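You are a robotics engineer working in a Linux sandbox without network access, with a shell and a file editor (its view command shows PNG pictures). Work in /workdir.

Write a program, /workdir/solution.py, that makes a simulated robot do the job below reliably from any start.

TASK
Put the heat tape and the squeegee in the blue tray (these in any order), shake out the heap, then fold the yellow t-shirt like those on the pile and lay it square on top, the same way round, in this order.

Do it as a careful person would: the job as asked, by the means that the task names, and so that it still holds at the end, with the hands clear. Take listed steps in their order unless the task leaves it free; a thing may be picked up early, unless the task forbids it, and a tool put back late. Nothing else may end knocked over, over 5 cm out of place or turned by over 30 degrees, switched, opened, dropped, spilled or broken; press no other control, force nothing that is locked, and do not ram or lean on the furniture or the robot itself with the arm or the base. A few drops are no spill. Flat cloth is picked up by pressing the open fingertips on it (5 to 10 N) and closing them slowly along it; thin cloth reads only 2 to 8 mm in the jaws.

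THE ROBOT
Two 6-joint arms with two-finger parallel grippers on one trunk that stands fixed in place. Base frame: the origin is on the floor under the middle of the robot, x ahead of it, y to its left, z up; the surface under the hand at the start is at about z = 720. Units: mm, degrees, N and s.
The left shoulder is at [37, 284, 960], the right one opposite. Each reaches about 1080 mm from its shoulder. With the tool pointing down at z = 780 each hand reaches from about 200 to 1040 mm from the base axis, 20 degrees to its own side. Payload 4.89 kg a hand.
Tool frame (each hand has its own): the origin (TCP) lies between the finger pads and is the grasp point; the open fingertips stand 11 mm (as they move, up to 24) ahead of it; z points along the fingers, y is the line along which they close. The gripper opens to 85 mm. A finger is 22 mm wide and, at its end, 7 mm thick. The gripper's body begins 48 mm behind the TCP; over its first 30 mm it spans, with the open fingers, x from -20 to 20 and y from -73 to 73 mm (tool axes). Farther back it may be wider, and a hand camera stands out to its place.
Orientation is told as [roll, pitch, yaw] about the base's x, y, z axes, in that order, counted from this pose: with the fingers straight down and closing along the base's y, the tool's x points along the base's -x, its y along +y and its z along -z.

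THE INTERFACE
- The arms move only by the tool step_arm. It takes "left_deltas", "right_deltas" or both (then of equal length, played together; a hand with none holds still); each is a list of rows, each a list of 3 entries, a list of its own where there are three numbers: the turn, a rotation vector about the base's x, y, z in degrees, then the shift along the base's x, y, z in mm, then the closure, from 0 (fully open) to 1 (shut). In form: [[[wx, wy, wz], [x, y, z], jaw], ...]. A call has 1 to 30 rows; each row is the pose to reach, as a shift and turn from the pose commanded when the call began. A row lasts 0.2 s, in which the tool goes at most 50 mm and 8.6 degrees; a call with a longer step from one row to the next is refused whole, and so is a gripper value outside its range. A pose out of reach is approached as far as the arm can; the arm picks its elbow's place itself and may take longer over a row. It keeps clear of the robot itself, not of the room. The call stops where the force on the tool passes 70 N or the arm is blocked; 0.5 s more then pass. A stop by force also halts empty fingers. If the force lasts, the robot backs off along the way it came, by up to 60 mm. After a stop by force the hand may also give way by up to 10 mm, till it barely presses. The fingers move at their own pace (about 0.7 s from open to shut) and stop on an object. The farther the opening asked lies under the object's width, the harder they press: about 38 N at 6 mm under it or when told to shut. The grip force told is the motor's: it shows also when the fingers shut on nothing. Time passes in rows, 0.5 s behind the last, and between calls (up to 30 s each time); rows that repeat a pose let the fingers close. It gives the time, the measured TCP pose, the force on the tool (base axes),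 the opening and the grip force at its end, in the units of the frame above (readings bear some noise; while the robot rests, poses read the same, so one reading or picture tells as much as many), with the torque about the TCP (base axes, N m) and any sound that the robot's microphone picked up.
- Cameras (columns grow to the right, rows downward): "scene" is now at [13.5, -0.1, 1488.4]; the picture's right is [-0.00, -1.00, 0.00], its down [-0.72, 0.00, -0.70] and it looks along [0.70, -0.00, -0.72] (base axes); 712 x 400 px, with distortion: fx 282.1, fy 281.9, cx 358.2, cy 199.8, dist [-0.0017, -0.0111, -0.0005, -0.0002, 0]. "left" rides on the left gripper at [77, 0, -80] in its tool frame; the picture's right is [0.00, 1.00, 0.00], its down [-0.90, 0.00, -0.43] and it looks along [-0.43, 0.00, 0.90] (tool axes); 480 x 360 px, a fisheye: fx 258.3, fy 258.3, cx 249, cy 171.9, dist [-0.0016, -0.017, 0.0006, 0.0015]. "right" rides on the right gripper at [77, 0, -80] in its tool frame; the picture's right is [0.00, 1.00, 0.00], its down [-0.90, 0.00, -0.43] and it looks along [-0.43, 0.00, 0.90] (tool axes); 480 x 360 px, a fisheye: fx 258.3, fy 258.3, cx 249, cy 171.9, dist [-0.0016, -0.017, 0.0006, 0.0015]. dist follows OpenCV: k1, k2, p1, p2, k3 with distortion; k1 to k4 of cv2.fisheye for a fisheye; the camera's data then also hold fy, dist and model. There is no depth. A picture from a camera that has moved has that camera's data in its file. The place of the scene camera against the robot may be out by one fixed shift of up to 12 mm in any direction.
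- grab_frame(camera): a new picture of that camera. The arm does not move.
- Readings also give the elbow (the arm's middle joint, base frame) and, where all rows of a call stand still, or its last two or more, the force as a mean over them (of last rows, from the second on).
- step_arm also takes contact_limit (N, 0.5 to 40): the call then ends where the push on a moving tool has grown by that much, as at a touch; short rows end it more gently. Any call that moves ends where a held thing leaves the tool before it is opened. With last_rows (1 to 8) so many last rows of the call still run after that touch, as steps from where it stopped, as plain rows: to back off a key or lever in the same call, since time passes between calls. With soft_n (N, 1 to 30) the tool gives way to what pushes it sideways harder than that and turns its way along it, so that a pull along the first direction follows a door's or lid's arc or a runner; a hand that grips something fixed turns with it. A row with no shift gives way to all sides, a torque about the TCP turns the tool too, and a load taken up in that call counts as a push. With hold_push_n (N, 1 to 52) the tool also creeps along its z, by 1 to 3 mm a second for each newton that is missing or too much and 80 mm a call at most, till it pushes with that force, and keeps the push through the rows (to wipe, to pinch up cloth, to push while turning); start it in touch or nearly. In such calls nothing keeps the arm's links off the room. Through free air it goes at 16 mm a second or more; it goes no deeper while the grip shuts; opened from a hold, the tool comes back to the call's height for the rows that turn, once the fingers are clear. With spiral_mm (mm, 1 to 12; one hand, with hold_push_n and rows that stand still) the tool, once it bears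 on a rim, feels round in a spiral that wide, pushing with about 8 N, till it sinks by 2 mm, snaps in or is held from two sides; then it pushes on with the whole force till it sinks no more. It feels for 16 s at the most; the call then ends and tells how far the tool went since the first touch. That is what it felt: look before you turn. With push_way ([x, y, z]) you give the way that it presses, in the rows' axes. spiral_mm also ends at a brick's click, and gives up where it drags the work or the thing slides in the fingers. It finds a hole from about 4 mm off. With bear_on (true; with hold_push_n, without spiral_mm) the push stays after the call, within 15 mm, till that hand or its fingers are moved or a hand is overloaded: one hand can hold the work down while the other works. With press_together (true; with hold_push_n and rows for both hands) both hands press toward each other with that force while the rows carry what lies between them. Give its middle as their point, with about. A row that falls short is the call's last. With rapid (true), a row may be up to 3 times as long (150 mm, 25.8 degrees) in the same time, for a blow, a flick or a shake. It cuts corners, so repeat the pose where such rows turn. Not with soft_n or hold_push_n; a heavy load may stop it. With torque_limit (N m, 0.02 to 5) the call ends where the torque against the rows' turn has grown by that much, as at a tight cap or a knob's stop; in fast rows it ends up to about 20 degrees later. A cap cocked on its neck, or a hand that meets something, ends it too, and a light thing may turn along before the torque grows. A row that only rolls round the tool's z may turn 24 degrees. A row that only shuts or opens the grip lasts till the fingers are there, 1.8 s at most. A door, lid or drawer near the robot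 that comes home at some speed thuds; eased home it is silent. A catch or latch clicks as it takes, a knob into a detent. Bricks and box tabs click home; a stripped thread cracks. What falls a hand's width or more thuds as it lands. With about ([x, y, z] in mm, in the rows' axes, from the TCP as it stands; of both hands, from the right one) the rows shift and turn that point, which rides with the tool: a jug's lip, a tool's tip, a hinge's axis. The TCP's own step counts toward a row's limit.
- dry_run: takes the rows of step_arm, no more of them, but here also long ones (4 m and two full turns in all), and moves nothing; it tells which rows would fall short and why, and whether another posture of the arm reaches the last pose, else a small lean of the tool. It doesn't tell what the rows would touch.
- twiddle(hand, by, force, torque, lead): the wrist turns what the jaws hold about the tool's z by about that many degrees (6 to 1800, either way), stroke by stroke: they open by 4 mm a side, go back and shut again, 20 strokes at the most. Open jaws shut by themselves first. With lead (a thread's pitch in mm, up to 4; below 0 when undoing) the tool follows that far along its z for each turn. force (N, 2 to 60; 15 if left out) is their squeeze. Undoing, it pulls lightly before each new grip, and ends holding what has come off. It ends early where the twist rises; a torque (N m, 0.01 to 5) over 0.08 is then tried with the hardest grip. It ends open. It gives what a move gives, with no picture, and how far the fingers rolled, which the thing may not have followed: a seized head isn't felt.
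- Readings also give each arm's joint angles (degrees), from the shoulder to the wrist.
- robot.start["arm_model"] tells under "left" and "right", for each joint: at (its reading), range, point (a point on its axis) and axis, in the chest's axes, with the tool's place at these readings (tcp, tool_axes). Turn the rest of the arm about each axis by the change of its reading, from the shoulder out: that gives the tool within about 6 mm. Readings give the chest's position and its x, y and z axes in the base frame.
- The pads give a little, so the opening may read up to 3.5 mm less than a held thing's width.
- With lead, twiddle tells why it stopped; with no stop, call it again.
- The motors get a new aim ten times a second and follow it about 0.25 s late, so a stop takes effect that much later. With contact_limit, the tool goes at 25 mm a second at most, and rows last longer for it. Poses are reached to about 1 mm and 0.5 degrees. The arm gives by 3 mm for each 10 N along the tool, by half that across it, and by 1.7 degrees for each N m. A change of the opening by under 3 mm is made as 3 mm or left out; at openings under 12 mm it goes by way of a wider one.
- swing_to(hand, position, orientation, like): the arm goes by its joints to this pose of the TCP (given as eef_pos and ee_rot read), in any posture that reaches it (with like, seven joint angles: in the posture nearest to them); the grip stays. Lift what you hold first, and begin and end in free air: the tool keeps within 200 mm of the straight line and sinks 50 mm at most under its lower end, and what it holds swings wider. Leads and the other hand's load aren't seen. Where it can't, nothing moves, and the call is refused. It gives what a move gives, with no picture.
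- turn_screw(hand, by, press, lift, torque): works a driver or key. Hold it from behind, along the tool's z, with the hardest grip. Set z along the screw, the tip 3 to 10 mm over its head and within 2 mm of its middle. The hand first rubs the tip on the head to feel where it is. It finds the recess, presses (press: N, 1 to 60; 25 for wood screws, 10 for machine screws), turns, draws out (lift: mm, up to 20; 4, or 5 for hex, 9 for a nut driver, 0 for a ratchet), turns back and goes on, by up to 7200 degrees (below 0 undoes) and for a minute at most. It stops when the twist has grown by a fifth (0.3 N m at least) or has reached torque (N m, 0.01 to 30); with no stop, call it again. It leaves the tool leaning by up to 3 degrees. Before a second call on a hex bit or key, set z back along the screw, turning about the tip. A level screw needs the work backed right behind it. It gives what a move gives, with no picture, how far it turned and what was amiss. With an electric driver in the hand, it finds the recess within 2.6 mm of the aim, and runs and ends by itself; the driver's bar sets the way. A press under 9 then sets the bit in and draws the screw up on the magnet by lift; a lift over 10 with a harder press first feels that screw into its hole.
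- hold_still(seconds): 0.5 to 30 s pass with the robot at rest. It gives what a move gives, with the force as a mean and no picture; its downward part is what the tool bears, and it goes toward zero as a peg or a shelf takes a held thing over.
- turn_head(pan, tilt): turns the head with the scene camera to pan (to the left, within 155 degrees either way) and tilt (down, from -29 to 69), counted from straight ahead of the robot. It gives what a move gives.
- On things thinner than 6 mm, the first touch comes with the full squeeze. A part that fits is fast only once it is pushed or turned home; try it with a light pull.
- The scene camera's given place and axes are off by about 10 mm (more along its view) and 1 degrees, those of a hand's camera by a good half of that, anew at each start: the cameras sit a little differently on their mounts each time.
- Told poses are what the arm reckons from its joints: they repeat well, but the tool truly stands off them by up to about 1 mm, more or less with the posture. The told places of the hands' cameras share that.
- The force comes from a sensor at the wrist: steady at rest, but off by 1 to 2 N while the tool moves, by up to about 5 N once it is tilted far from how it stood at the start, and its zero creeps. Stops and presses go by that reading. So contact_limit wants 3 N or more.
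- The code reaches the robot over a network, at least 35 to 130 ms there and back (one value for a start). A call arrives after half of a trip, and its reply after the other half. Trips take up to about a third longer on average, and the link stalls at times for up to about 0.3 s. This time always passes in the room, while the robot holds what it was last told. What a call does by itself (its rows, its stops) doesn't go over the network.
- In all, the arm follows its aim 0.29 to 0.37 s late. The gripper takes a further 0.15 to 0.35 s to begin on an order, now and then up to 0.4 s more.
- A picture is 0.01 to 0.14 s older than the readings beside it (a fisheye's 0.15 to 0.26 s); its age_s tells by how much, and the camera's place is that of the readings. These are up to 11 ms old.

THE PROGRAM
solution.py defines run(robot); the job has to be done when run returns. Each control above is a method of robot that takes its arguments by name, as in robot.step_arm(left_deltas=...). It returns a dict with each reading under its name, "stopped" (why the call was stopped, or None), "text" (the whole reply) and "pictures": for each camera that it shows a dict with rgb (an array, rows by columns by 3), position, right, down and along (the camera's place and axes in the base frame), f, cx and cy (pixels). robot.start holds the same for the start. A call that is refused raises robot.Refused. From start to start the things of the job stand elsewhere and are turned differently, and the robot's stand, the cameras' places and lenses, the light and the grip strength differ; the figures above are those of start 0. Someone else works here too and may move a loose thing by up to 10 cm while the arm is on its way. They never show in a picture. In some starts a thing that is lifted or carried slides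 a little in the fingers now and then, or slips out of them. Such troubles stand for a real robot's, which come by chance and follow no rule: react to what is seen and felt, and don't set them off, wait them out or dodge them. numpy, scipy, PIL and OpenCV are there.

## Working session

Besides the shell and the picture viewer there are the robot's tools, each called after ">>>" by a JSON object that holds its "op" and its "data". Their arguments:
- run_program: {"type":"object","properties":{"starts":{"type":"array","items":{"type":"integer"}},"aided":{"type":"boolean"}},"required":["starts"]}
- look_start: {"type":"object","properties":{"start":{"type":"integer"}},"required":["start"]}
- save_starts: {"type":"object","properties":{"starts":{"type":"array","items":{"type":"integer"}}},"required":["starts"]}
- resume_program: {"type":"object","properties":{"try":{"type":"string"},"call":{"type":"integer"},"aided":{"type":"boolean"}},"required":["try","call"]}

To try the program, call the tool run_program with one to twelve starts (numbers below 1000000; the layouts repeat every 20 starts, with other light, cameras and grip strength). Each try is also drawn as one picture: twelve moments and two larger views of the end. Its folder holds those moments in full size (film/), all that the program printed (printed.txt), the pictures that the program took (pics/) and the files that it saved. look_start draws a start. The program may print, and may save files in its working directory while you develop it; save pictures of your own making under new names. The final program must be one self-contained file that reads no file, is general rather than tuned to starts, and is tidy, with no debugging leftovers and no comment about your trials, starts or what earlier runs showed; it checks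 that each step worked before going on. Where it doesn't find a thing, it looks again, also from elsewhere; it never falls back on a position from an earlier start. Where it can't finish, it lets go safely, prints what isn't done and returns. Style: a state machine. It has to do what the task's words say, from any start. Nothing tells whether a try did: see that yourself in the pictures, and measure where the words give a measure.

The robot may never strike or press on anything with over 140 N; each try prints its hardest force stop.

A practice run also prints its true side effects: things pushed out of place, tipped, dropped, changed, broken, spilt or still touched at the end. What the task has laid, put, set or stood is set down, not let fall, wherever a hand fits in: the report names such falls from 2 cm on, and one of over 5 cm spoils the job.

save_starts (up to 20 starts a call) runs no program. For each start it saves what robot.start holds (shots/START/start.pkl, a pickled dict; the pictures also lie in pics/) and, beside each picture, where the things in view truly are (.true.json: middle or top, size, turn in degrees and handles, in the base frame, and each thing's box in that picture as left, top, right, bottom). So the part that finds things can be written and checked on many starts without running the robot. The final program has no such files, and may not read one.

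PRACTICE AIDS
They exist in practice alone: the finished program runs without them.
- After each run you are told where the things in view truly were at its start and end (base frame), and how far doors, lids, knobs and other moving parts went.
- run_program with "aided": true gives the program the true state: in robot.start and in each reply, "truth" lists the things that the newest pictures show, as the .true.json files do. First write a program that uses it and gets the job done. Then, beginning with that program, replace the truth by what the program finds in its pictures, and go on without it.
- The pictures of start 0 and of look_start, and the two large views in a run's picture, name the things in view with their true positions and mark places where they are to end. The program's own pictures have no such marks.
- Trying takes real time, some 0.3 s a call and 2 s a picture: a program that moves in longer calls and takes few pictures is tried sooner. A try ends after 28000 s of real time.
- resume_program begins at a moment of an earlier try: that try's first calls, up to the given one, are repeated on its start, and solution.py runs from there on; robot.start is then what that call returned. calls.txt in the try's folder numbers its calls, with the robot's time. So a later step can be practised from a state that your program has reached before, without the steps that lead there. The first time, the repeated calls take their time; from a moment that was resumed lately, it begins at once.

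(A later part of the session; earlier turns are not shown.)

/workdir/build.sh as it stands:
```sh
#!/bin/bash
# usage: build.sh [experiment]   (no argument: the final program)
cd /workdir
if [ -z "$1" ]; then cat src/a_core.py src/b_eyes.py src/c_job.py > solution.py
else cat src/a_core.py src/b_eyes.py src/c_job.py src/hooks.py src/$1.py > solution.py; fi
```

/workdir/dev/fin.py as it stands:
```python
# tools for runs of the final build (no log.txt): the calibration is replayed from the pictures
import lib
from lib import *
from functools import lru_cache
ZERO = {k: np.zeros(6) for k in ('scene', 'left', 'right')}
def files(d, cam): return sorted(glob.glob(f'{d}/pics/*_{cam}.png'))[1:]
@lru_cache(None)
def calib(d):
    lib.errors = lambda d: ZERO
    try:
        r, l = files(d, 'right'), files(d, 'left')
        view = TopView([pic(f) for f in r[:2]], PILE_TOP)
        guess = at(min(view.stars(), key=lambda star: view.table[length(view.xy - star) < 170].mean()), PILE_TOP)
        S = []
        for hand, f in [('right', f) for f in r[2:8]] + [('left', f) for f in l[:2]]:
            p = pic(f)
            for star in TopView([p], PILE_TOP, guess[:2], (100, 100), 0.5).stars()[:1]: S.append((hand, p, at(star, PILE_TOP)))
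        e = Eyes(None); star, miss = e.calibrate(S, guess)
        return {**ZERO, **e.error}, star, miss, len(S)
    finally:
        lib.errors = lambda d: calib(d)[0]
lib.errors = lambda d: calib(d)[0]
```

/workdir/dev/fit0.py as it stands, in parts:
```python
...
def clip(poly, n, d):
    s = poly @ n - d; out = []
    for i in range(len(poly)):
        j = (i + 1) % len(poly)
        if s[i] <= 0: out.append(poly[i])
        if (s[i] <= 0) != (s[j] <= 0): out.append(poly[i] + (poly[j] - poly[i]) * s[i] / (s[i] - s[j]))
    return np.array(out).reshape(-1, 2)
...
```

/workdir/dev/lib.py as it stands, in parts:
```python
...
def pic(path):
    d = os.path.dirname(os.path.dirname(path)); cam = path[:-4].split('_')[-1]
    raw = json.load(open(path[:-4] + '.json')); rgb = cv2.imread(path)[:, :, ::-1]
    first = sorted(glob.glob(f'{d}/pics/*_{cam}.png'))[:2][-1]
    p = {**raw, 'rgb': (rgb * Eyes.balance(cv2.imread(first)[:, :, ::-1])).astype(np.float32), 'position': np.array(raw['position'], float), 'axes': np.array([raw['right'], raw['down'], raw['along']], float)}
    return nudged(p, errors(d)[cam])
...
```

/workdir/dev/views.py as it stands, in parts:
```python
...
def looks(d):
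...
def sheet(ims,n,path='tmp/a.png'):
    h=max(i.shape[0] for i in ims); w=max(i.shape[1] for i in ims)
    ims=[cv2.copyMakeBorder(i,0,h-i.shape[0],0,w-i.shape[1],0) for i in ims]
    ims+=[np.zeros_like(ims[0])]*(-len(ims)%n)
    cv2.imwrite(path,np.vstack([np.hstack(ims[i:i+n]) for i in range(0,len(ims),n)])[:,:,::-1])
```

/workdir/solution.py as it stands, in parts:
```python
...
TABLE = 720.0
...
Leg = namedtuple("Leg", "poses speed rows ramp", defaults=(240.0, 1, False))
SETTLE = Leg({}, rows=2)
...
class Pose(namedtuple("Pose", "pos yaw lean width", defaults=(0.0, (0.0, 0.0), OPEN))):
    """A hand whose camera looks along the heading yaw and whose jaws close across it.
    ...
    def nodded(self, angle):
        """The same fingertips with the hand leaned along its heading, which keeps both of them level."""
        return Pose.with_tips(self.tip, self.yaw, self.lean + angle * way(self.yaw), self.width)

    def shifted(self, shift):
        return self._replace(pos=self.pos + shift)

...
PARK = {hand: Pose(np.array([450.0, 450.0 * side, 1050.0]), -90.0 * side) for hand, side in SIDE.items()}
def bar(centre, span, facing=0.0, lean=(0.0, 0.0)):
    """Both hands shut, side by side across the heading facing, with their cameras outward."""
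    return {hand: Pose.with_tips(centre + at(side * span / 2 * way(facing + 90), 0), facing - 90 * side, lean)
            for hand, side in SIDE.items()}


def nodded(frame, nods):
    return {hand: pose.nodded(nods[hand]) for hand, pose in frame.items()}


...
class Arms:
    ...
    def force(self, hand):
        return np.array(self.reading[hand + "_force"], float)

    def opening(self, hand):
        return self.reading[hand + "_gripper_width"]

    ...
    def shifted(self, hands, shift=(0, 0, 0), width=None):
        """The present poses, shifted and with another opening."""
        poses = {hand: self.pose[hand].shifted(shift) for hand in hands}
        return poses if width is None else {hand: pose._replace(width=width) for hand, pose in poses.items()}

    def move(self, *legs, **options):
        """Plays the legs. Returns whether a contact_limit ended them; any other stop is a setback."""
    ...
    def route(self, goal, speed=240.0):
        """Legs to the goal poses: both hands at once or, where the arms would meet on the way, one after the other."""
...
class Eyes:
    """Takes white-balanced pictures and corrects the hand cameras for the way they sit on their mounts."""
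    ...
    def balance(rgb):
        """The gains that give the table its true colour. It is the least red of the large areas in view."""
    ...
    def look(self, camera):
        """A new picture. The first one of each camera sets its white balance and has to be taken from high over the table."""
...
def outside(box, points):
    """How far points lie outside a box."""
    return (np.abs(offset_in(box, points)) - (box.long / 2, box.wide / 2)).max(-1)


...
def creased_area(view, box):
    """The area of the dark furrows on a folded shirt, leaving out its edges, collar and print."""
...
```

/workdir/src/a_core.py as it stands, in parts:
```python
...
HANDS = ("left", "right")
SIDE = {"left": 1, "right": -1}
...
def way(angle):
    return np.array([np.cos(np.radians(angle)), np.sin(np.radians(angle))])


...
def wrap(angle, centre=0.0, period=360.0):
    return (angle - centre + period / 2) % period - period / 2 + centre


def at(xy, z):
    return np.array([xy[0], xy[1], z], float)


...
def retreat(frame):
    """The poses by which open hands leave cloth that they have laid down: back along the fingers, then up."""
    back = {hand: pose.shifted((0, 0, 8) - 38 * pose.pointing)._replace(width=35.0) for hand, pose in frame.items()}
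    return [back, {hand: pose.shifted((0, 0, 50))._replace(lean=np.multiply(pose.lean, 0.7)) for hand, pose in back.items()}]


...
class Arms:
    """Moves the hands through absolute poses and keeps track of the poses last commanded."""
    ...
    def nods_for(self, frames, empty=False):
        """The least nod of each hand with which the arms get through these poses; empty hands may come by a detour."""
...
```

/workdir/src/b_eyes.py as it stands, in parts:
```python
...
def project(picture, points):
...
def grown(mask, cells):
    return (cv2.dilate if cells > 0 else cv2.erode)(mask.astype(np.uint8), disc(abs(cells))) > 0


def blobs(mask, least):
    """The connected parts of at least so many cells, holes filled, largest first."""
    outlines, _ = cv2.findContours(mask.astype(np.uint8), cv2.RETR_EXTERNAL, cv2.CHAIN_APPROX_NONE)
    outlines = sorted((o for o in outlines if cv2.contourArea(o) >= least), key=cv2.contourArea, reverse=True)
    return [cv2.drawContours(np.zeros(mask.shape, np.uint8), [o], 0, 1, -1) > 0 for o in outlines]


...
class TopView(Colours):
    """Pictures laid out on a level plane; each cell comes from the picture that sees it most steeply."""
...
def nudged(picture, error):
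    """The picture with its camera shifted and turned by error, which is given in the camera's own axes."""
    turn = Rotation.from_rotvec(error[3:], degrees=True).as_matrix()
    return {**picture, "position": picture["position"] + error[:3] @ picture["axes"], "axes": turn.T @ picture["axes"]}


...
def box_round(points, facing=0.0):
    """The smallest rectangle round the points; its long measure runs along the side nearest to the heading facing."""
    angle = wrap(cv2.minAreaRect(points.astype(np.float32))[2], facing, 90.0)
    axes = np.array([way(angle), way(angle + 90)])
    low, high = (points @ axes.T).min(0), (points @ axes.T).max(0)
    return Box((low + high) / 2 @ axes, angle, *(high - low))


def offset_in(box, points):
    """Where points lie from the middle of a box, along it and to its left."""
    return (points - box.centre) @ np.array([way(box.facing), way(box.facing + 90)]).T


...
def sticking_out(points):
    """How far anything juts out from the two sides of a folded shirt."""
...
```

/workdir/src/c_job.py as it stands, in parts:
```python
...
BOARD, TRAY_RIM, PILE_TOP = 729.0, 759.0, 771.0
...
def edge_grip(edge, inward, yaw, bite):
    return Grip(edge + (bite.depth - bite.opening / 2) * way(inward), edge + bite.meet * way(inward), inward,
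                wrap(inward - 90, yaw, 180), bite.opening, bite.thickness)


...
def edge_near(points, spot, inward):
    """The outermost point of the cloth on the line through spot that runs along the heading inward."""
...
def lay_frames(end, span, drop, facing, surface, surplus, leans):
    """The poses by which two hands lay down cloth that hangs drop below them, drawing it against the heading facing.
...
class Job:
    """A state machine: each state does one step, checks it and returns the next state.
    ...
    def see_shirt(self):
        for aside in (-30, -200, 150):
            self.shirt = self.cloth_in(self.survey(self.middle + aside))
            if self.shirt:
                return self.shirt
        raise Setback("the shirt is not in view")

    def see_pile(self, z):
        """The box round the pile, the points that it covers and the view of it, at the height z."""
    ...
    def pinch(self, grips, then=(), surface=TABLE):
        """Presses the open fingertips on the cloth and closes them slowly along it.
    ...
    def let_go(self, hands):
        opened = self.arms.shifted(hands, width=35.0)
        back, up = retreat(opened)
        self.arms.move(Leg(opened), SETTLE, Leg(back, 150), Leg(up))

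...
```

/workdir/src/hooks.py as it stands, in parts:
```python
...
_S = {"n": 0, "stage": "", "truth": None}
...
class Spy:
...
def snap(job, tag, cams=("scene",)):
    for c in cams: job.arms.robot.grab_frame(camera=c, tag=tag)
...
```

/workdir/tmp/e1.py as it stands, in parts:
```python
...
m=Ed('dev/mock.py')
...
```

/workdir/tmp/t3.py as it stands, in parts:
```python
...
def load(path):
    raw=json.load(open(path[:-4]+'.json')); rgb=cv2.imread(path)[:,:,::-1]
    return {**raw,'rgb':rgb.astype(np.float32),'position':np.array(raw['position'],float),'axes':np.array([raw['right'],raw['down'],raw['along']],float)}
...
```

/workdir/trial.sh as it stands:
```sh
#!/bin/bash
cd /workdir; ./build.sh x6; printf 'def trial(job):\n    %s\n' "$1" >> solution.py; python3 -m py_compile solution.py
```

View /workdir/tmp/a.png

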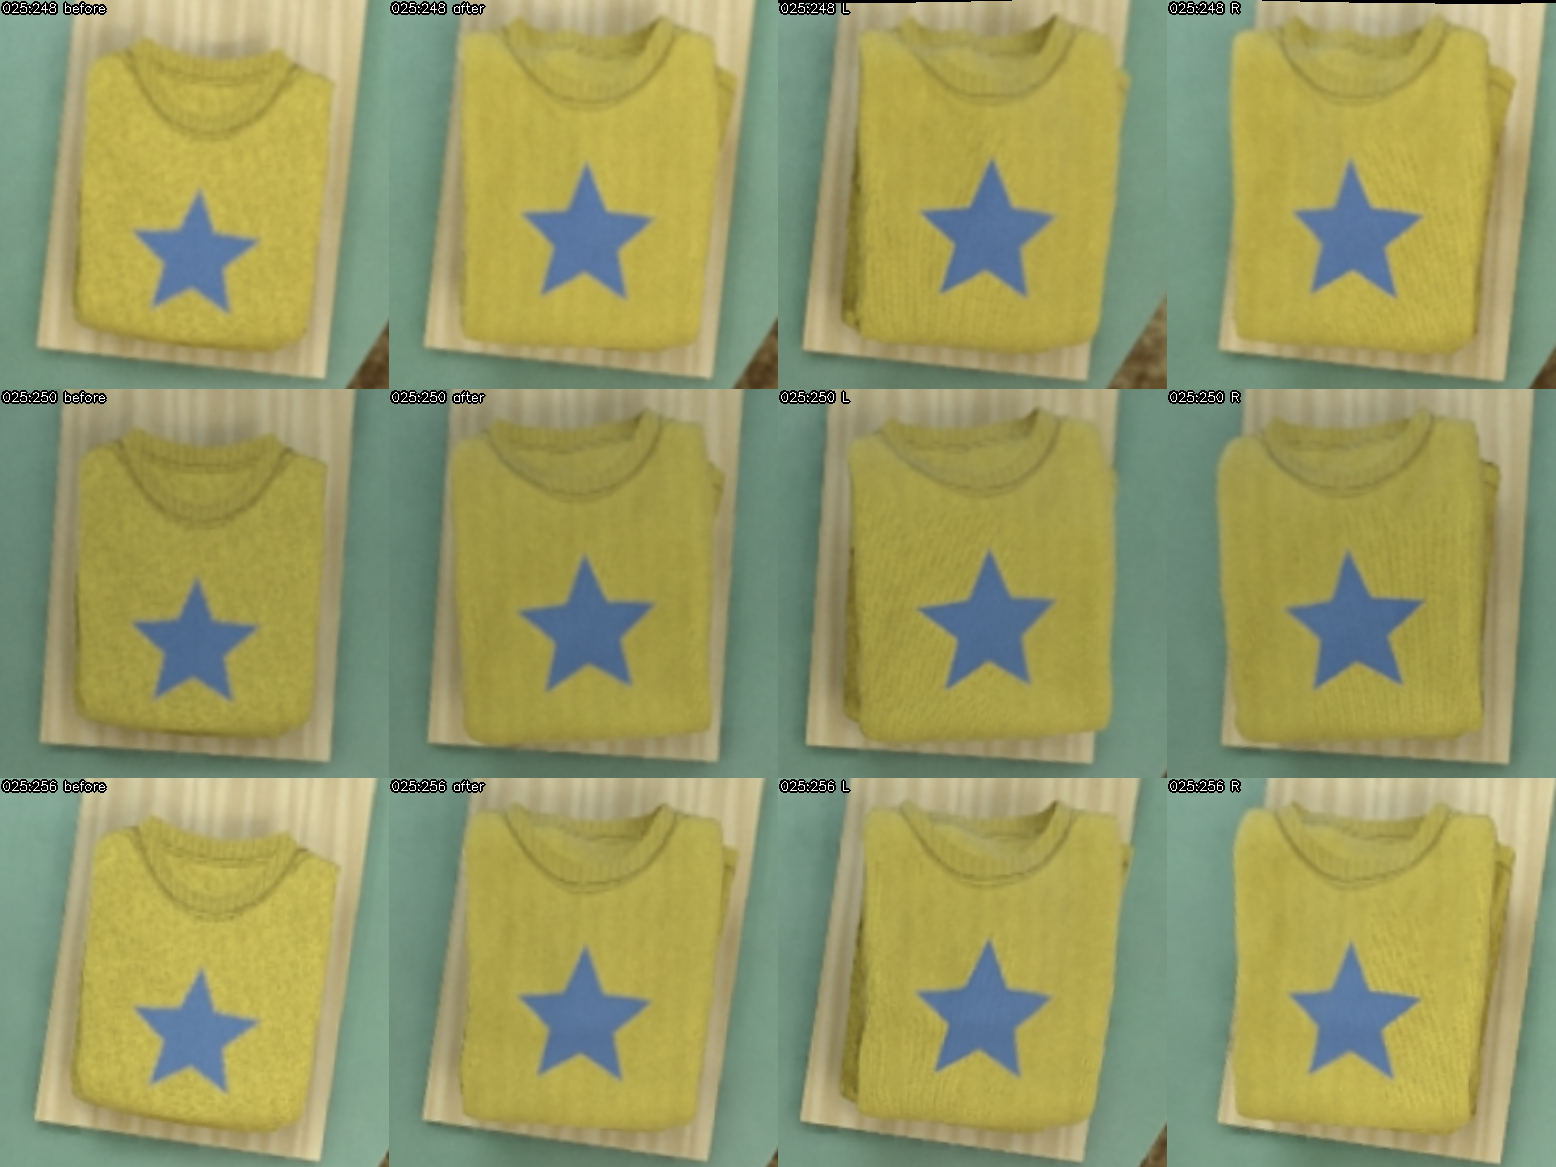

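```bash
cd /workdir/dev; head -30 lib.py; cat > nodskew.py <<'E'
from fin import *
import pickle
class R:
    start={h+k:v for h in HANDS for k,v in (('_ee_rot',[0,0,0]),('_eef_pos',[500,300*SIDE[h],1000]))}
arms=Arms(R); arms.can_follow=lambda legs:True
rows=[]
for d in sorted(d for run in sys.argv[1].split(',') for d in glob.glob(f'/workdir/runs/{run}_start*')):
    if d.endswith('023_start226'): continue
    _,star,miss,n=calib(d); r=files(d,'right')
    pos=[np.array(json.load(open(f[:-4]+'.json'))['position']) for f in r]
    def box_of(p,z,c):
        v=TopView([p],z,c,(280,260),1.0); pts=v.xy[blobs(grown(grown(v.yellow,-3),3),15000)[0]]; return box_round(pts),pts,v
    def star_of(p,z,pile):
        v=TopView([p],z,star[:2],(90,90),0.4); m=blobs(v.blue,3000)[0]; P=v.xy[m]; o=P-P.mean(0); z=o[:,0]+1j*o[:,1]
        return wrap(np.degrees(np.angle((z**5).sum()))/5-pile.facing,0,72), offset_in(pile,P.mean(0))[1]
    for i in range(30,len(r)):
        if abs(pos[i][2]-star[2]-420)<6 and abs(pos[i-1][2]-star[2]-380)<6 and abs(pos[i-2][2]-star[2]-380)<6:
            pile=box_of(pic(r[i-5]),star[2]-8,star[:2])[0]
            box,pts,v=box_of(pic(r[i]),785,star[:2])
            ang,side=star_of(pic(r[i]),796,pile); ang0,side0=star_of(pic(r[i-5]),771,pile)
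            fold=pile.centre-(225/2-6)*way(pile.facing); end=at(fold+48*way(pile.facing),PILE_TOP+38)
            fr=lay_frames(end,125.,177,pile.facing,PILE_TOP,40,(40,22)); nods=arms.nods_for(fr+retreat(fr[-1]))
            rows.append((nods['left'],nods['right'],pile.centre[0],pile.centre[1],pile.facing,ang,side,side+140*np.radians(ang),sticking_out(pts),ang0,side0,int(d[-3:])))
rows=np.array(sorted(rows)); np.save('/workdir/tmp/nod.npy',rows)
np.set_printoptions(precision=1,suppress=True,linewidth=150); print(rows)
print(np.corrcoef(rows.T)[5:9,:5].round(2)*10, rows.mean(0))
E
python3 nodskew.py 023,024,025
```

```text
import sys, re, glob, json, runpy, os, numpy as np, cv2
sys.path.insert(0, '/workdir/dev')
from views import looks, sheet
G = {}
exec(''.join(open('/workdir/src/%s.py' % f).read() for f in ('a_core', 'b_eyes', 'c_job')), G)
globals().update({k: v for k, v in G.items() if not k.startswith('__')})
def errors(d):
    for l in open(d + '/log.txt'):
        if 'ERR' in l: return {k: np.array(v) for k, v in eval(l.split('ERR')[1]).items()}
    return {k: np.zeros(6) for k in ('scene', 'left', 'right')}
def pic(path):
    d = os.path.dirname(os.path.dirname(path)); cam = path[:-4].split('_')[-1]
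    raw = json.load(open(path[:-4] + '.json')); rgb = cv2.imread(path)[:, :, ::-1]
    first = sorted(glob.glob(f'{d}/pics/*_{cam}.png'))[:2][-1]
    p = {**raw, 'rgb': (rgb * Eyes.balance(cv2.imread(first)[:, :, ::-1])).astype(np.float32), 'position': np.array(raw['position'], float), 'axes': np.array([raw['right'], raw['down'], raw['along']], float)}
    return nudged(p, errors(d)[cam])
def draw(view, polys=(), pts=(), text=''):
    im = np.clip(view.rgb, 0, 255).astype(np.uint8)[::-1, ::-1].copy()
    px = lambda P: (view.xy[-1, -1] - np.asarray(P, float)[..., :2])[..., ::-1] / view.cell
    for P in polys: cv2.polylines(im, [np.int32(px(P) * 16)], True, (255, 0, 0), 1, cv2.LINE_AA, 4)
    for P, n in pts:
        c = tuple(np.int32(px(P)).tolist()); cv2.circle(im, c, 2, (200, 0, 200), -1); cv2.putText(im, n, (c[0] + 3, c[1]), 0, 0.4, (200, 0, 200), 1)
    cv2.putText(im, text, (2, 12), 0, 0.42, (0, 0, 0), 3); cv2.putText(im, text, (2, 12), 0, 0.42, (255, 255, 255), 1)
    return im
[[   0.     0.   543.4 -340.7    0.6    3.7    1.1   10.2   12.6    0.5    1.   239. ]
 [   0.     0.   543.5 -339.3    0.6    4.3    5.1   15.5    5.     0.5    0.5  239. ]
 [   0.     0.   555.6 -333.2   -6.5    3.7    2.3   11.2   13.     0.1    1.5  256. ]
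 [   0.     0.   556.1 -333.1   -7.    -1.1  -11.   -13.6    5.4    0.4    0.5  236. ]
 [   0.     0.   556.1 -333.4   -6.5    5.     5.9   18.3    9.    -0.     1.4  256. ]
 [   0.     0.   558.  -343.9    0.     2.6   -6.8   -0.6    7.5    0.1    1.6  235. ]
 [   0.     0.   558.1 -344.2    0.    -5.3   -8.8  -21.7    6.     0.     1.4  255. ]
 [   0.     0.   560.9 -348.1   -1.9   -2.4   -4.2  -10.     3.     0.5    1.7  245. ]
 [   0.     0.   561.5 -346.9   -1.8    2.1    4.     9.2    4.5    0.3    1.6  225. ]
 [   0.     0.   563.2 -352.2    1.2    4.     6.3   16.1   10.1    1.     0.3  243. ]
 [   0.     0.   564.1 -352.7    0.7    2.5   -3.4    2.7    7.1    1.5    0.2  243. ]
 [   0.     0.   564.2 -344.2    2.7    1.3   -5.3   -2.1    3.6    0.4    1.2  224. ]
 [   0.     0.   565.1 -346.     2.3    1.9   -9.7   -5.2    2.6    0.5    0.9  244. ]
 [   0.     0.   565.3 -340.8    1.1    5.2   -1.9   10.9   11.8    0.4    1.1  242. ]
 [   0.     0.   565.3 -340.3    1.2    7.4   -0.7   17.3   10.2    0.4    0.9  242. ]
 [   0.     0.   566.2 -353.7  -10.3    3.6   -3.5    5.2    4.2    0.2    1.2  240. ]
 [   0.     0.   578.8 -332.4  -16.1    5.1    3.7   16.2    8.8    0.4    0.7  229. ]
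 [   0.     0.   579.7 -332.1  -16.3    3.4    4.4   12.8    6.7    0.5    0.7  249. ]
 [   0.     0.   588.5 -332.3   -2.4    5.1   -0.9   11.6   11.4    0.5    1.3  250. ]
 [   0.     0.   588.5 -331.6   -2.3   -0.8   -5.    -6.9    5.2    0.4    1.1  230. ]
 [   0.     0.   589.  -331.9   -2.    -0.9  -13.1  -15.2    3.6    0.1    1.5  250. ]
 [   0.     0.   589.5 -359.    -5.3    2.7  -10.    -3.3    3.6    0.2    1.   234. ]
 [   0.     0.   591.6 -339.2   -4.7    3.2   -5.1    2.8    6.7    0.2    1.2  258. ]
 [   0.     0.   591.7 -339.8   -5.1    0.6   -7.2   -5.7    1.8    0.6    0.8  238. ]
 [   0.     0.   592.3 -335.8   -2.4    3.4    3.3   11.7    1.9    0.7    1.1  241. ]
 [   0.     0.   604.3 -351.6    1.2    2.6    1.7    8.1    9.7    0.6    1.3  227. ]
 [   0.     0.   605.9 -350.     1.2    0.4   -1.1   -0.1    5.9    0.7    0.6  247. ]
 [   0.     8.   590.7 -366.9    7.4    0.8   -9.4   -7.4    5.5    0.3    1.6  253. ]
 [   0.     8.   591.4 -367.5    7.     1.6   -7.8   -3.8    3.     0.5    0.4  233. ]
 [   8.     0.   574.5 -364.2  -13.3    4.1    0.8   10.7    2.4    0.3    0.9  252. ]
 [   8.     0.   576.2 -364.   -13.5    2.5   -2.1    4.     4.3    0.5    0.6  232. ]
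 [   8.     0.   576.8 -371.2   -6.3    3.1    4.2   11.7    4.2    0.9    0.1  226. ]
 [   8.     0.   577.2 -372.5   -5.8    1.3   -7.8   -4.7    1.1    0.5    1.4  246. ]
 [   8.     0.   587.1 -379.5   -5.8    4.3    0.9   11.4    6.9    0.5    0.9  237. ]
 [   8.     0.   587.3 -378.7   -4.7    3.1   -4.4    3.2    9.3    0.4    1.5  228. ]
 [   8.     0.   588.5 -377.5   -5.1    4.2    2.4   12.6    6.7    0.6   -0.3  248. ]
 [   8.     0.   588.6 -378.9   -4.8    2.7   -0.6    6.    14.2    0.3    1.   248. ]
 [   8.     0.   589.2 -379.    -5.7    4.1   -3.1    7.     4.4    0.5    0.3  257. ]
 [   8.     0.   589.4 -359.5   -5.8    7.7    5.8   24.7    4.2    0.7    0.8  254. ]
 [   8.     0.   600.5 -382.5   -2.3    4.     0.4   10.3    3.5    0.7    0.3  231. ]
 [  16.     0.   601.7 -384.9   -1.9   -0.1    4.6    4.5    2.     0.4    1.6  251. ]
 [  16.     0.   602.3 -383.2   -2.3    5.5   -3.1   10.2   10.     0.8    0.5  251. ]]
[[ 2.  -1.3  0.4 -1.1 -2.2]
 [ 2.2 -2.9 -0.6 -0.5 -2.8]
 [ 2.4 -2.3 -0.1 -0.9 -2.8]
 [-1.  -1.3 -1.9  1.5  0.5]] [   2.9    0.4  577.8 -353.3   -3.4    2.7   -1.9    4.7    6.3    0.5    0.9  242. ]
```

```bash
cd /workdir; cat src/x6.py; python3 - <<'E'
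import re
for s in ('025_start248','025_start250','025_start251','025_start256','025_start254','024_start239','024_start242','024_start243'):
    L=[l.split() for l in open(f'/workdir/runs/{s}/calls.txt') if l[0].isdigit()]
    k=''.join({'step_arm':'s','grab_frame':'g','dry_run':'d'}[l[3]] for l in L)
    print(s,[(L[m.start()+5][0],L[m.start()+5][1]) for m in re.finditer(r'(?=sgsgsgd+s{4,7}d+sssd+ssss)',k)])
E
```

```text
def resumed(job):
    job.eyes.gain = {k: np.array(v) for k, v in {'left': [0.906, 0.952, 0.94], 'right': [0.969, 1.046, 1.037], 'scene': [1.116, 1.185, 1.167]}.items()}
    job.eyes.error = {k: np.array(v) for k, v in {'scene': [0.0, 0.0, 0.0, 0.0, 0.0, 0.0], 'right': [-6.798, -0.543, -1.074, -0.103, -0.072, 0.026], 'left': [1.492, -0.449, 0.914, -0.11, 0.218, 0.036]}.items()}
    job.middle, job.near, job.star = 42.0, 370.0, np.array([517.7, -353.3, 764.6])
    job.pile = Box(np.array([562.7, -351.9]), 1.7, 226.0, 183.1)
    xy = TopView([], 724).xy; job.clear = (xy[..., 1] > -230) & (xy[..., 1] < 300) & (xy[..., 0] > 380)

def measure(job, tag):
    _S["stage"] = "check_stack"; job.arms.move(*job.arms.route({"left": PARK["left"], "right": Pose(job.star + (30, 100, 300))}, 400), SETTLE, rapid=True)
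    star = job.see_print(); box, points, view = job.see_pile(PILE_TOP + 14)
    print(tag, "size %.0fx%.0f" % box[2:], "off", offset_in(job.pile, box.centre).round(), "turn %.1f" % (box.facing - job.pile.facing), "out %.0f jut %.0f crease %.0f" % (outside(job.pile, points).max(), sticking_out(points), creased_area(view, box)), "star", star.round(), "t %.0f" % job.arms.reading["time_s"])
    return box
def stack(self, bite=Job.PACKET_BITE, last=((60, 45), (0, 18)), lean=35, back=10, surplus=40, speed=240, rest=0, span=125):
    box, pile = box_round(self.shirt.points), self.pile
    grips = {}
    for hand, side in SIDE.items():
        spot = box.centre + box.long / 2 * way(box.facing) + side * span / 2 * way(box.facing + 90)
        grips[hand] = edge_grip(edge_near(self.shirt.points, spot, box.facing + 180), box.facing + 180, box.facing - 90 * side, bite)
    drop = box.long - bite.depth
    centre = box.centre + 20 * way(box.facing)
    end = pile.centre - (box.long / 2 - bite.depth + back) * way(pile.facing)
    frames = lay_frames(end, span, drop, pile.facing, PILE_TOP, surplus, lean)[:3] + [bar(at(end + g * way(pile.facing), PILE_TOP + h), span, pile.facing, lean * way(pile.facing)) for g, h in last]
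    lifts = [bar(at(centre, z), span, box.facing) for z in (TABLE + drop, PILE_TOP + drop + 35)]
    lifts = self.pinch(grips, lifts)
    self.arms.move(*(Leg(frame, 150) for frame in lifts))
    nods = self.arms.nods_for(frames + retreat(frames[-1])); print("nods", nods)
    first, *others = (nodded(frame, nods) for frame in frames)
    self.arms.move(Leg(first, speed), Leg({}, rows=2 + rest), *(Leg(frame, 180) for frame in others))
    self.let_go(HANDS)
def iron(job, box, inside=18, stroke=12):
    arms = job.arms; spot = box.centre - (box.long / 2 - inside) * way(box.facing)
    frames = [bar(at(spot, z), 125, box.facing) for z in (880, 815, 775)]
    nods = arms.nods_for(frames, empty=True); a, b, c = (nodded(f, nods) for f in frames)
    arms.move(*arms.route(a), Leg(b), SETTLE); arms.move(Leg(c, 25), contact_limit=3.0); print("iron at", arms.pose["left"].tip[2].round(), arms.force("left"), arms.force("right"))
    arms.move(Leg(arms.shifted(HANDS, at(-stroke * way(box.facing), 0)), 20), SETTLE); arms.move(Leg(arms.shifted(HANDS, (0, 0, 90)), 120))
def run(robot):
    spy = Spy(robot); job = Job(spy); resumed(job)
    try: job.see_shirt(); trial(job)
    except Exception: print(traceback.format_exc()[-400:])
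025_start248 [('200', '347.5'), ('428', '836.2')]
025_start250 [('224', '391.1'), ('596', '1227.5')]
025_start251 [('245', '415.8'), ('402', '739.7')]
025_start256 [('251', '483.9'), ('449', '916.9')]
025_start254 [('257', '494.2')]
024_start239 [('207', '397.7'), ('364', '755.9')]
024_start242 [('198', '351.2'), ('383', '757.6')]
024_start243 [('261', '461.2'), ('427', '821.2')]
```

```bash
cd /workdir/dev; python3 - <<'E'
from fin import *
d='/workdir/runs/025_start248'
e,star,miss,n=calib(d)
g={c:Eyes.balance(cv2.imread(sorted(glob.glob(f'{d}/pics/*_{c}.png'))[:2][-1])[:,:,::-1]).round(3).tolist() for c in ('left','right','scene')}
src=f'''
def resumed(job):
    job.eyes.gain = {{k: np.array(v) for k, v in {g}.items()}}
    job.eyes.error = {{k: np.array(v) for k, v in { {k:v.round(3).tolist() for k,v in e.items()} }.items()}}
    job.middle, job.near, job.star = 42.0, 370.0, np.array({star.round(1).tolist()})
    xy = TopView([], 724).xy; job.clear = (xy[..., 1] > -230) & (xy[..., 1] < 300) & (xy[..., 0] > 380)
'''
src+='''
def measure(job, tag):
    _S["stage"] = "check_stack"; job.arms.move(*job.arms.route({"left": PARK["left"], "right": Pose(job.star + (52, 0, 340))}, 400), SETTLE, rapid=True)
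    star = job.star[:2].copy(); pictures = [job.eyes.look("right")]
    v = TopView(pictures, 785, star, (280, 260), 1.0); points = v.xy[blobs(grown(grown(v.yellow, -3), 3), 15000)[0]]; box = box_round(points)
    s = TopView(pictures, 796, star, (90, 90), 0.4); P = s.xy[blobs(s.blue, 3000)[0]]; o = P - P.mean(0); z = o[:, 0] + 1j * o[:, 1]
    ang, side = wrap(np.degrees(np.angle((z ** 5).sum())) / 5 - job.pile.facing, 0, 72), offset_in(job.pile, P.mean(0))[1]
    print(tag, "size %.0fx%.0f" % box[2:], "off", offset_in(job.pile, box.centre).round(), "out %.0f jut %.0f crease %.0f" % (outside(job.pile, points).max(), sticking_out(points), creased_area(v, box)), "turn %.1f side %.1f" % (ang, side), "t %.0f" % job.arms.reading["time_s"])
def tell(job, tag): print(tag, [(job.arms.opening(h), job.arms.force(h).round(1).tolist()) for h in HANDS])
def stack(self, speed=160, deeper=(0, 0), over=0, jiggle=0, again=False, span=125, pics=False):
    self.pile = self.see_pile(self.star[2] - 8)[0]
    box, bite, pile = box_round(self.shirt.points), self.PACKET_BITE, self.pile
    grips = {}
    for (hand, side), more in zip(SIDE.items(), deeper):
        spot = box.centre + box.long / 2 * way(box.facing) + side * span / 2 * way(box.facing + 90)
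        edge = edge_near(self.shirt.points, spot, box.facing + 180)
        grips[hand] = edge_grip(edge - more * way(box.facing), box.facing + 180, box.facing - 90 * side, bite)
    drop = box.long - bite.depth
    centre = box.centre + 20 * way(box.facing)
    lifts = self.pinch(grips, [bar(at(centre, z), span, box.facing) for z in (TABLE + drop, PILE_TOP + drop + 35)])
    tell(self, "shut")
    if pics: snap(self, "shut", HANDS)
    self.arms.move(*(Leg(frame, 150) for frame in lifts)); tell(self, "up")
    if pics: snap(self, "up", ("scene",) + HANDS)
    self.fold = pile.centre - (box.long / 2 - 6) * way(pile.facing)
    end = at(self.fold + bite.depth * way(pile.facing), PILE_TOP + 38)
    frames = lay_frames(end, span, drop, pile.facing, PILE_TOP, 40, (40, 22))
    nods = self.arms.nods_for(frames + retreat(frames[-1])); print("nods", nods)
    first, *rest = (nodded(frame, nods) for frame in frames)
    self.arms.move(Leg(first, speed), Leg({}, rows=3))
    if jiggle:
        self.arms.move(*(Leg({h: p.shifted((0, 0, z)) for h, p in first.items()}, 700) for z in (jiggle, 0, jiggle, 0)), Leg({}, rows=3), rapid=True)
    if pics: snap(self, "over", ("scene",))
    self.arms.move(*(Leg(frame, 180) for frame in rest)); tell(self, "laid")
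    if pics: snap(self, "laid", ("scene",) + HANDS)
    if again:
        self.arms.move(*(Leg(frame, 180) for frame in rest[-2::-1] + [first]), Leg({}, rows=3))
        if pics: snap(self, "over2", ("scene",))
        self.arms.move(*(Leg(frame, 180) for frame in rest))
        if pics: snap(self, "laid2", ("scene",) + HANDS)
    self.let_go(HANDS)
def run(robot):
    spy = Spy(robot); job = Job(spy); resumed(job)
    try: job.see_shirt(); trial(job)
    except Exception: print(traceback.format_exc()[-400:])
'''
open('/workdir/src/x7.py','w').write(src); print(src[:700])
E
cd /workdir; sed -i 's/build.sh x6/build.sh x7/' trial.sh; tail -8 src/hooks.py; sed -n 118,128p src/c_job.py; sed -n 151,159p src/c_job.py; sed -n 195,203p runs/025_start248/calls.txt; ./trial.sh 'stack(job, again=True, pics=True); measure(job, "again")'
```

```text
def resumed(job):
    job.eyes.gain = {k: np.array(v) for k, v in {'left': [0.933, 1.013, 1.061], 'right': [1.0, 1.019, 1.037], 'scene': [0.926, 1.103, 1.111]}.items()}
    job.eyes.error = {k: np.array(v) for k, v in {'scene': [0.0, 0.0, 0.0, 0.0, 0.0, 0.0], 'left': [5.519, 0.825, 2.74, -0.354, 0.589, 0.094], 'right': [-4.945, -0.94, -3.209, -0.009, -0.07, -0.278]}.items()}
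    job.middle, job.near, job.star = 42.0, 370.0, np.array([543.0, -373.7, 763.7])
    xy = TopView([], 724).xy; job.clear = (xy[..., 1] > -230) & (xy[..., 1] < 300) & (xy[..., 0] > 380)

def measure(job, tag):
    _S["stage"] = "check_stack"; job.arms.move(*job.arms.route({"left": PARK["left"], "right": Pose(job.star +
def run(robot):
    spy = Spy(robot); job = Job(spy); sid = STARTS.get(robot.start["left_eef_pos"][0], -1)
    try:
        setup(job, sid, spy)
        job.work()
    except Exception:
        log(traceback.format_exc()); print(traceback.format_exc().strip().split("\n")[-1][:150])
    log("end", job.arms.reading["time_s"])
    # ------------------------------------------------------------ looking

    def look_from(self, hand, pose):
        self.arms.move(Leg({hand: pose}, 400), SETTLE, rapid=True)
        return self.eyes.look(hand)

    def survey(self, y=0.0):
        near, far = Pose(at((535, y), 1095)), Pose(at((730, y), 1050), 0, (10, 0))
        self.arms.move(*self.arms.route({"left": PARK["left"], "right": far}, 400), SETTLE, rapid=True)
        return [self.eyes.look("right"), self.look_from("right", near)]

    def cloth_in(self, pictures):
        view = TopView(pictures, TABLE + 4)
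        yellow = view.yellowness > 0.2
        parts = blobs(grown(grown((yellow | view.blue) & self.clear, 2), -2), 300)
        if not parts or yellow[parts[0]].mean() < 0.5:
            return None
        return Shirt(view.xy[parts[0]], view.xy[grown(parts[0], 40) & ~(view.seen & self.clear)],
                     (view.blue & grown(parts[0], -3)).sum() * view.cell ** 2 > 100, view)

195 343.4 s step_arm
196 343.4 s grab_frame
197 345.1 s step_arm
198 345.2 s grab_frame
199 347.4 s step_arm
200 347.5 s grab_frame
201 347.8 s dry_run
202 351.8 s step_arm
203 353.3 s step_arm
```

>>> {"op": "resume_program", "data": {"try": "025_start248", "call": 200}}

```text
start 248: the program ran to its end; ended at 390 s after 33 calls; force stops 0; side effects: none; picture: runs/026_start248/film.png
truly, at the start (base frame, mm): heat tape middle [774.0, -336.0, 739.0], turned -96.0 degrees; tee tray top [867.0, -406.0, 733.0], turned -96.0 degrees; squeegee middle [762.0, -445.0, 740.0], turned -96.0 degrees; yellow t-shirt middle [648.0, 36.0, 748.0], its own corners (two of the hem, then the upper outer ends) [[704.0, 2.0, 722.0], [700.0, 93.0, 722.0], [679.0, 128.0, 721.0], [668.0, -55.0, 721.0]], the middle of its top edge [559.0, 84.0, 722.0], 21% lying open; folded yellow t-shirt middle [591.0, -379.0, 760.0], turned -95.0 degrees; folded yellow t-shirt middle [590.0, -380.0, 739.0], turned -98.0 degrees; shirt board middle [688.0, -387.0, 724.0], turned -96.0 degrees; blue tray middle [867.0, -406.0, 744.0], turned -96.0 degrees; napkin middle [701.0, 403.0, 738.0], its own corners [[625.0, 484.0, 725.0], [630.0, 325.0, 724.0], [775.0, 314.0, 734.0], [774.0, 483.0, 725.0]], 36% lying open; white bin middle [702.0, 405.0, 740.0], turned -90.0 degrees
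truly, at the end (base frame, mm): heat tape middle [873.0, -373.0, 743.0], turned -96.0 degrees; tee tray top [867.0, -406.0, 733.0], turned -96.0 degrees; squeegee middle [866.0, -443.0, 744.0], turned -96.0 degrees; yellow t-shirt middle [589.0, -379.0, 784.0], its own corners (two of the hem, then the upper outer ends) [[685.0, -348.0, 780.0], [693.0, -431.0, 775.0], [603.0, -424.0, 779.0], [602.0, -353.0, 779.0]], the middle of its top edge [702.0, -373.0, 773.0], 27% lying open; folded yellow t-shirt middle [591.0, -379.0, 760.0], turned -95.0 degrees; folded yellow t-shirt middle [590.0, -380.0, 739.0], turned -98.0 degrees; shirt board middle [688.0, -387.0, 724.0], turned -96.0 degrees; napkin middle [701.0, 403.0, 738.0], its own corners [[625.0, 484.0, 725.0], [630.0, 325.0, 724.0], [775.0, 314.0, 734.0], [774.0, 483.0, 725.0]], 36% lying open; white bin middle [702.0, 405.0, 740.0], turned -90.0 degrees
shut [(11.6, [0.5, 0.5, 5.1]), (8.4, [-0.5, -0.8, 5.5])]
up [(10.8, [0.3, 0.2, -0.7]), (7.6, [-0.7, -1.1, -0.4])]
nods {'left': 8, 'right': 0}
laid [(10.0, [-0.5, -0.7, -0.5]), (7.6, [1.3, -0.3, -0.2])]
again size 234x192 off [ 3. -3.] out 10 jut 13 crease 16 turn 5.1 side -1.7 t 390
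```

```bash
cd /workdir/dev; ls ../runs/026_start248/pics | grep png | tr '\n' ' '; cat > v26.py <<'E'
import lib,fin
from fin import *
E=calib('/workdir/runs/025_start248')[0]
d0='/workdir/runs/025_start248'
gain={c:Eyes.balance(cv2.imread(sorted(glob.glob(f'{d0}/pics/*_{c}.png'))[:2][-1])[:,:,::-1]) for c in ('left','right','scene')}
def pic(path):
    cam=path[:-4].split('_')[-1]; raw=json.load(open(path[:-4]+'.json')); rgb=cv2.imread(path)[:,:,::-1]
    return nudged({**raw,'rgb':(rgb*gain[cam]).astype(np.float32),'position':np.array(raw['position'],float),'axes':np.array([raw['right'],raw['down'],raw['along']],float)},E[cam])
def plane(p,origin,ex,ey,half=150,cell=0.75):
    a,b=np.meshgrid(np.arange(-half,half,cell),np.arange(-half,half,cell))
    P=origin+a[...,None]*np.array(ex)+b[...,None]*np.array(ey); u,v,ok=project(p,P)
    return np.clip(cv2.remap(p['rgb'],u,v,cv2.INTER_CUBIC)*ok[...,None],0,255).astype(np.uint8)
E
python3 - <<'E'
from v26 import *
d='/workdir/runs/026_start248'
L=looks(d) if 0 else None
fs=sorted(glob.glob(d+'/pics/*.png'))
S=[f for f in fs if 'scene' in f][1:]; l=[f for f in fs if 'left' in f][1:]; r=[f for f in fs if 'right' in f][1:]
ims=[plane(pic(S[0]),np.array([570,30,880.]),(0,-1,0),(0,0,-1)),plane(pic(S[1]),np.array([745,-395,880.]),(0,-1,0),(0,0,-1)),plane(pic(S[3]),np.array([745,-395,880.]),(0,-1,0),(0,0,-1)),plane(pic(S[2]),np.array([590,-380,795.]),(0,-1,0),(-1,0,0))]
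for f in (l[2],r[-3],l[3],r[-2]): ims.append(plane(pic(f),np.array([590,-380,797.]),(0,-1,0),(-1,0,0)))
for f in (l[0],r[3],l[1],r[4]): ims.append(cv2.resize(cv2.imread(f)[:,60:420,::-1],(400,400)))
sheet(ims,4,'/workdir/tmp/a.png')
E
```

```text
238_right.png 240_right.png 243_right.png 245_right.png 251_left.png 252_right.png 254_scene.png 255_left.png 256_right.png 259_scene.png 261_scene.png 262_left.png 263_right.png 265_scene.png 267_scene.png 268_left.png 269_right.png 272_right.png Traceback (most recent call last):
  File "<stdin>", line 7, in <module>
IndexError: list index out of range
```

View /workdir/tmp/a.png

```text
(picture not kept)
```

```bash
cd /workdir/dev; python3 - <<'E'
from v26 import *
d='/workdir/runs/026_start248'
fs=sorted(glob.glob(d+'/pics/*.png'))
S=[f for f in fs if 'scene' in f]; l=[f for f in fs if 'left' in f]; r=[f for f in fs if 'right' in f]
ims=[plane(pic(S[0]),np.array([570,30,880.]),(0,-1,0),(0,0,-1)),plane(pic(S[1]),np.array([745,-395,880.]),(0,-1,0),(0,0,-1)),plane(pic(S[3]),np.array([745,-395,880.]),(0,-1,0),(0,0,-1)),plane(pic(S[2]),np.array([590,-380,795.]),(0,-1,0),(-1,0,0))]
for f in (l[2],r[-3],l[3],r[-2]): ims.append(plane(pic(f),np.array([590,-380,797.]),(0,-1,0),(-1,0,0)))
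for f in (l[0],r[4],l[1],r[5]): ims.append(cv2.resize(cv2.imread(f)[:,60:420,::-1],(400,400)))
sheet(ims,4,'/workdir/tmp/a.png')
E
```

```text
(no output)
```

View /workdir/tmp/a.png

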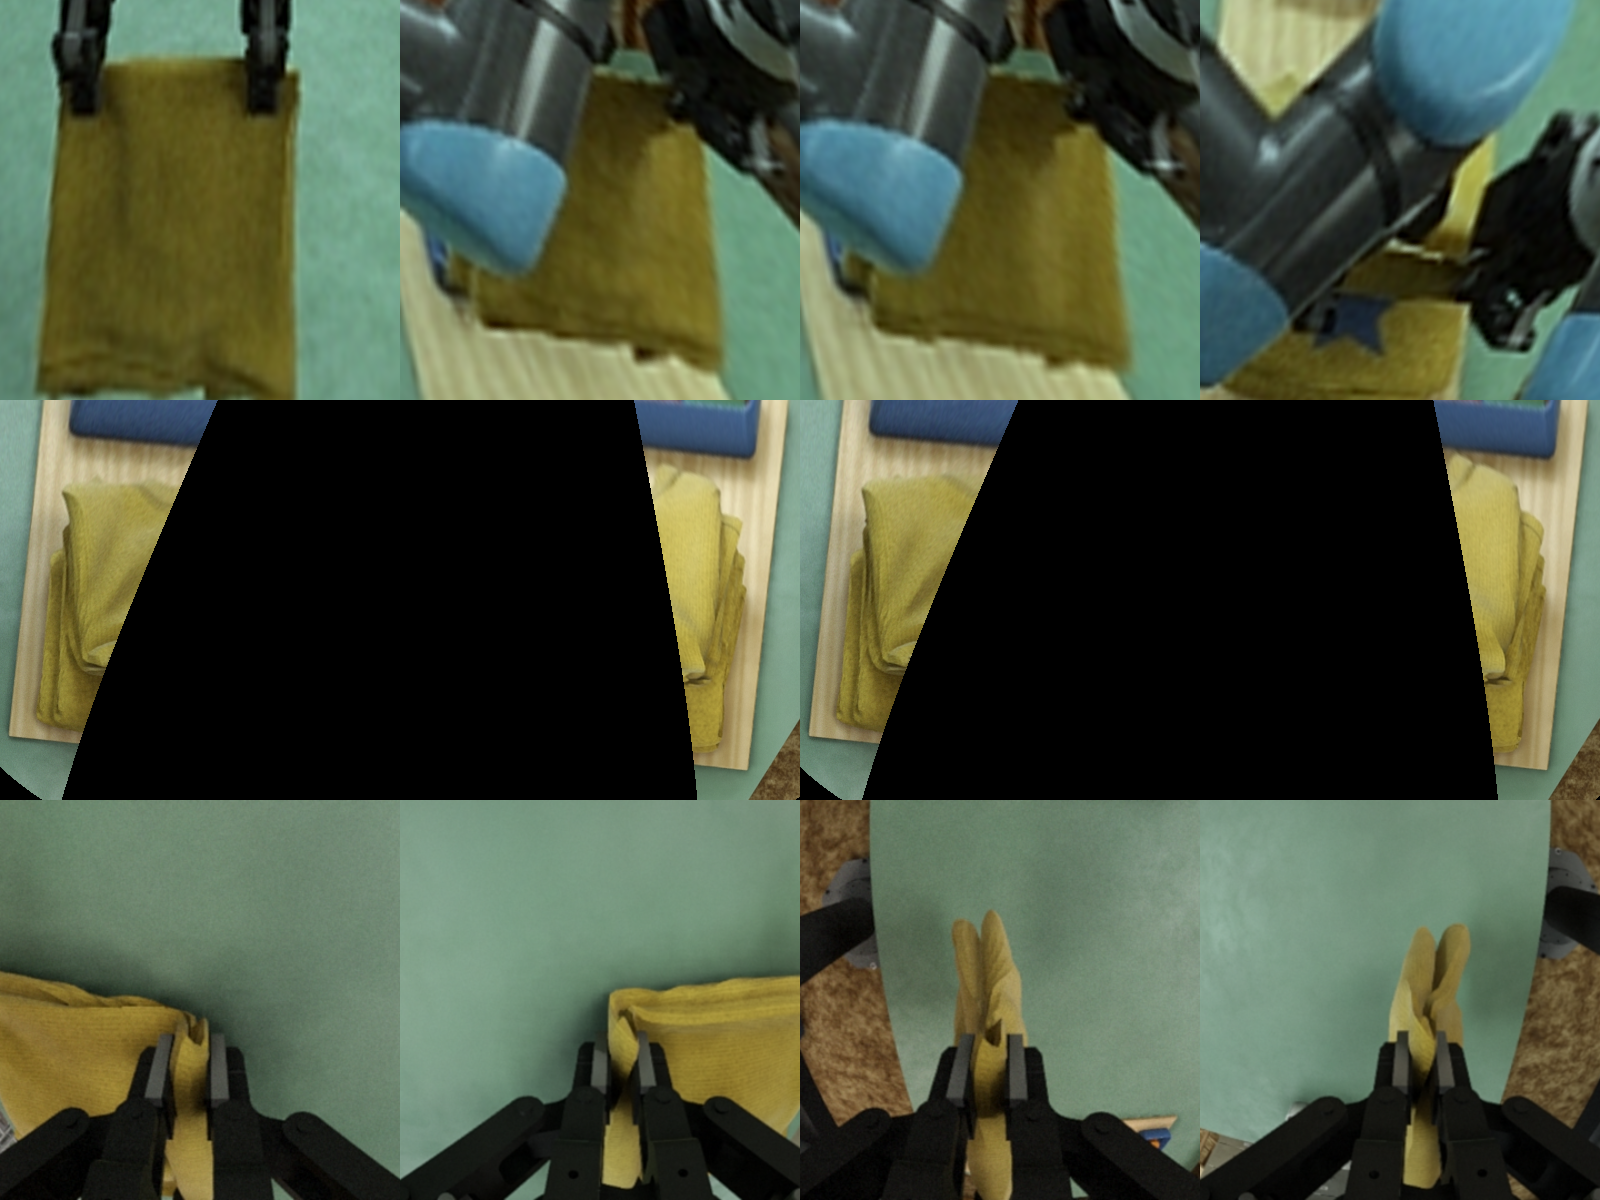

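```bash
cd /workdir; python3 - <<'E'
import glob,re
for f in sorted(glob.glob('runs/01[89]_start*/log.txt')):
    t=open(f).read()
    for part in t.split('== stack')[1:]:
        part=part.split('==')[0]
        w=[re.findall(r' w([\d.]+)',l) for l in part.split('\n') if l.startswith('#') and l.count(' w')==2]
        w=[x for x in w if float(x[0])<25]
        print(f[5:17],w[:1],end='; ')
E
./trial.sh 'stack(job, jiggle=35); measure(job, "jiggle")'
```

```text
018_start200 [['8.0', '8.4']]; 018_start201 [['8.4', '7.8']]; 018_start202 [['8.3', '8.3']]; 018_start203 [['8.4', '10.3']]; 018_start204 [['7.5', '8.0']]; 018_start205 [['8.4', '7.6']]; 018_start205 [['7.3', '8.1']]; 018_start206 [['8.7', '8.1']]; 018_start207 [['8.4', '8.8']]; 018_start207 [['8.4', '8.4']]; 018_start207 [['7.3', '8.4']]; 018_start208 [['8.5', '8.8']]; 018_start209 [['8.8', '7.9']]; 018_start210 [['8.4', '7.2']]; 018_start211 [['8.2', '7.6']]; 019_start212 [['8.8', '8.4']]; 019_start213 [['8.6', '8.6']]; 019_start214 [['8.0', '8.0']]; 019_start215 [['9.6', '8.1']]; 019_start216 [['10.9', '8.3']]; 019_start217 [['9.7', '8.4']]; 019_start218 [['9.6', '7.2']]; 019_start219 [['10.6', '9.5']]; 019_start220 [['8.4', '7.1']]; 019_start221 [['8.7', '8.7']]; 019_start222 [['11.6', '8.4']]; 019_start223 [['9.9', '8.2']]; 019_start223 [['10.9', '8.2']]; 
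```

>>> {"op": "resume_program", "data": {"try": "025_start248", "call": 200}}

```text
start 248: the program ran to its end; ended at 386 s after 19 calls; force stops 0; side effects: none; picture: runs/027_start248/film.png
truly, at the start (base frame, mm): heat tape middle [774.0, -336.0, 739.0], turned -96.0 degrees; tee tray top [867.0, -406.0, 733.0], turned -96.0 degrees; squeegee middle [762.0, -445.0, 740.0], turned -96.0 degrees; yellow t-shirt middle [648.0, 36.0, 748.0], its own corners (two of the hem, then the upper outer ends) [[704.0, 2.0, 722.0], [700.0, 93.0, 722.0], [679.0, 128.0, 721.0], [668.0, -55.0, 721.0]], the middle of its top edge [559.0, 84.0, 722.0], 21% lying open; folded yellow t-shirt middle [591.0, -379.0, 760.0], turned -95.0 degrees; folded yellow t-shirt middle [590.0, -380.0, 739.0], turned -98.0 degrees; shirt board middle [688.0, -387.0, 724.0], turned -96.0 degrees; blue tray middle [867.0, -406.0, 744.0], turned -96.0 degrees; napkin middle [701.0, 403.0, 738.0], its own corners [[625.0, 484.0, 725.0], [630.0, 325.0, 724.0], [775.0, 314.0, 734.0], [774.0, 483.0, 725.0]], 36% lying open; white bin middle [702.0, 405.0, 740.0], turned -90.0 degrees
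truly, at the end (base frame, mm): heat tape middle [873.0, -373.0, 743.0], turned -96.0 degrees; tee tray top [867.0, -406.0, 733.0], turned -96.0 degrees; squeegee middle [866.0, -443.0, 744.0], turned -96.0 degrees; yellow t-shirt middle [587.0, -378.0, 785.0], its own corners (two of the hem, then the upper outer ends) [[684.0, -351.0, 780.0], [688.0, -433.0, 776.0], [596.0, -421.0, 780.0], [597.0, -352.0, 779.0]], the middle of its top edge [703.0, -374.0, 772.0], 26% lying open; folded yellow t-shirt middle [591.0, -379.0, 760.0], turned -95.0 degrees; folded yellow t-shirt middle [590.0, -380.0, 739.0], turned -98.0 degrees; shirt board middle [688.0, -387.0, 724.0], turned -96.0 degrees; napkin middle [701.0, 403.0, 738.0], its own corners [[625.0, 484.0, 725.0], [630.0, 325.0, 724.0], [775.0, 314.0, 734.0], [774.0, 483.0, 725.0]], 36% lying open; white bin middle [702.0, 405.0, 740.0], turned -90.0 degrees
shut [(11.2, [-0.2, 0.3, 5.4]), (8.4, [-1.0, 0.0, 5.4])]
up [(10.4, [0.4, -0.1, -0.3]), (7.6, [-0.3, -0.5, -0.6])]
nods {'left': 8, 'right': 0}
laid [(9.6, [0.2, -0.5, -0.2]), (7.2, [1.1, -0.9, 0.3])]
jiggle size 231x189 off [ 4. -2.] out 8 jut 11 crease 0 turn 5.0 side -1.1 t 386
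```

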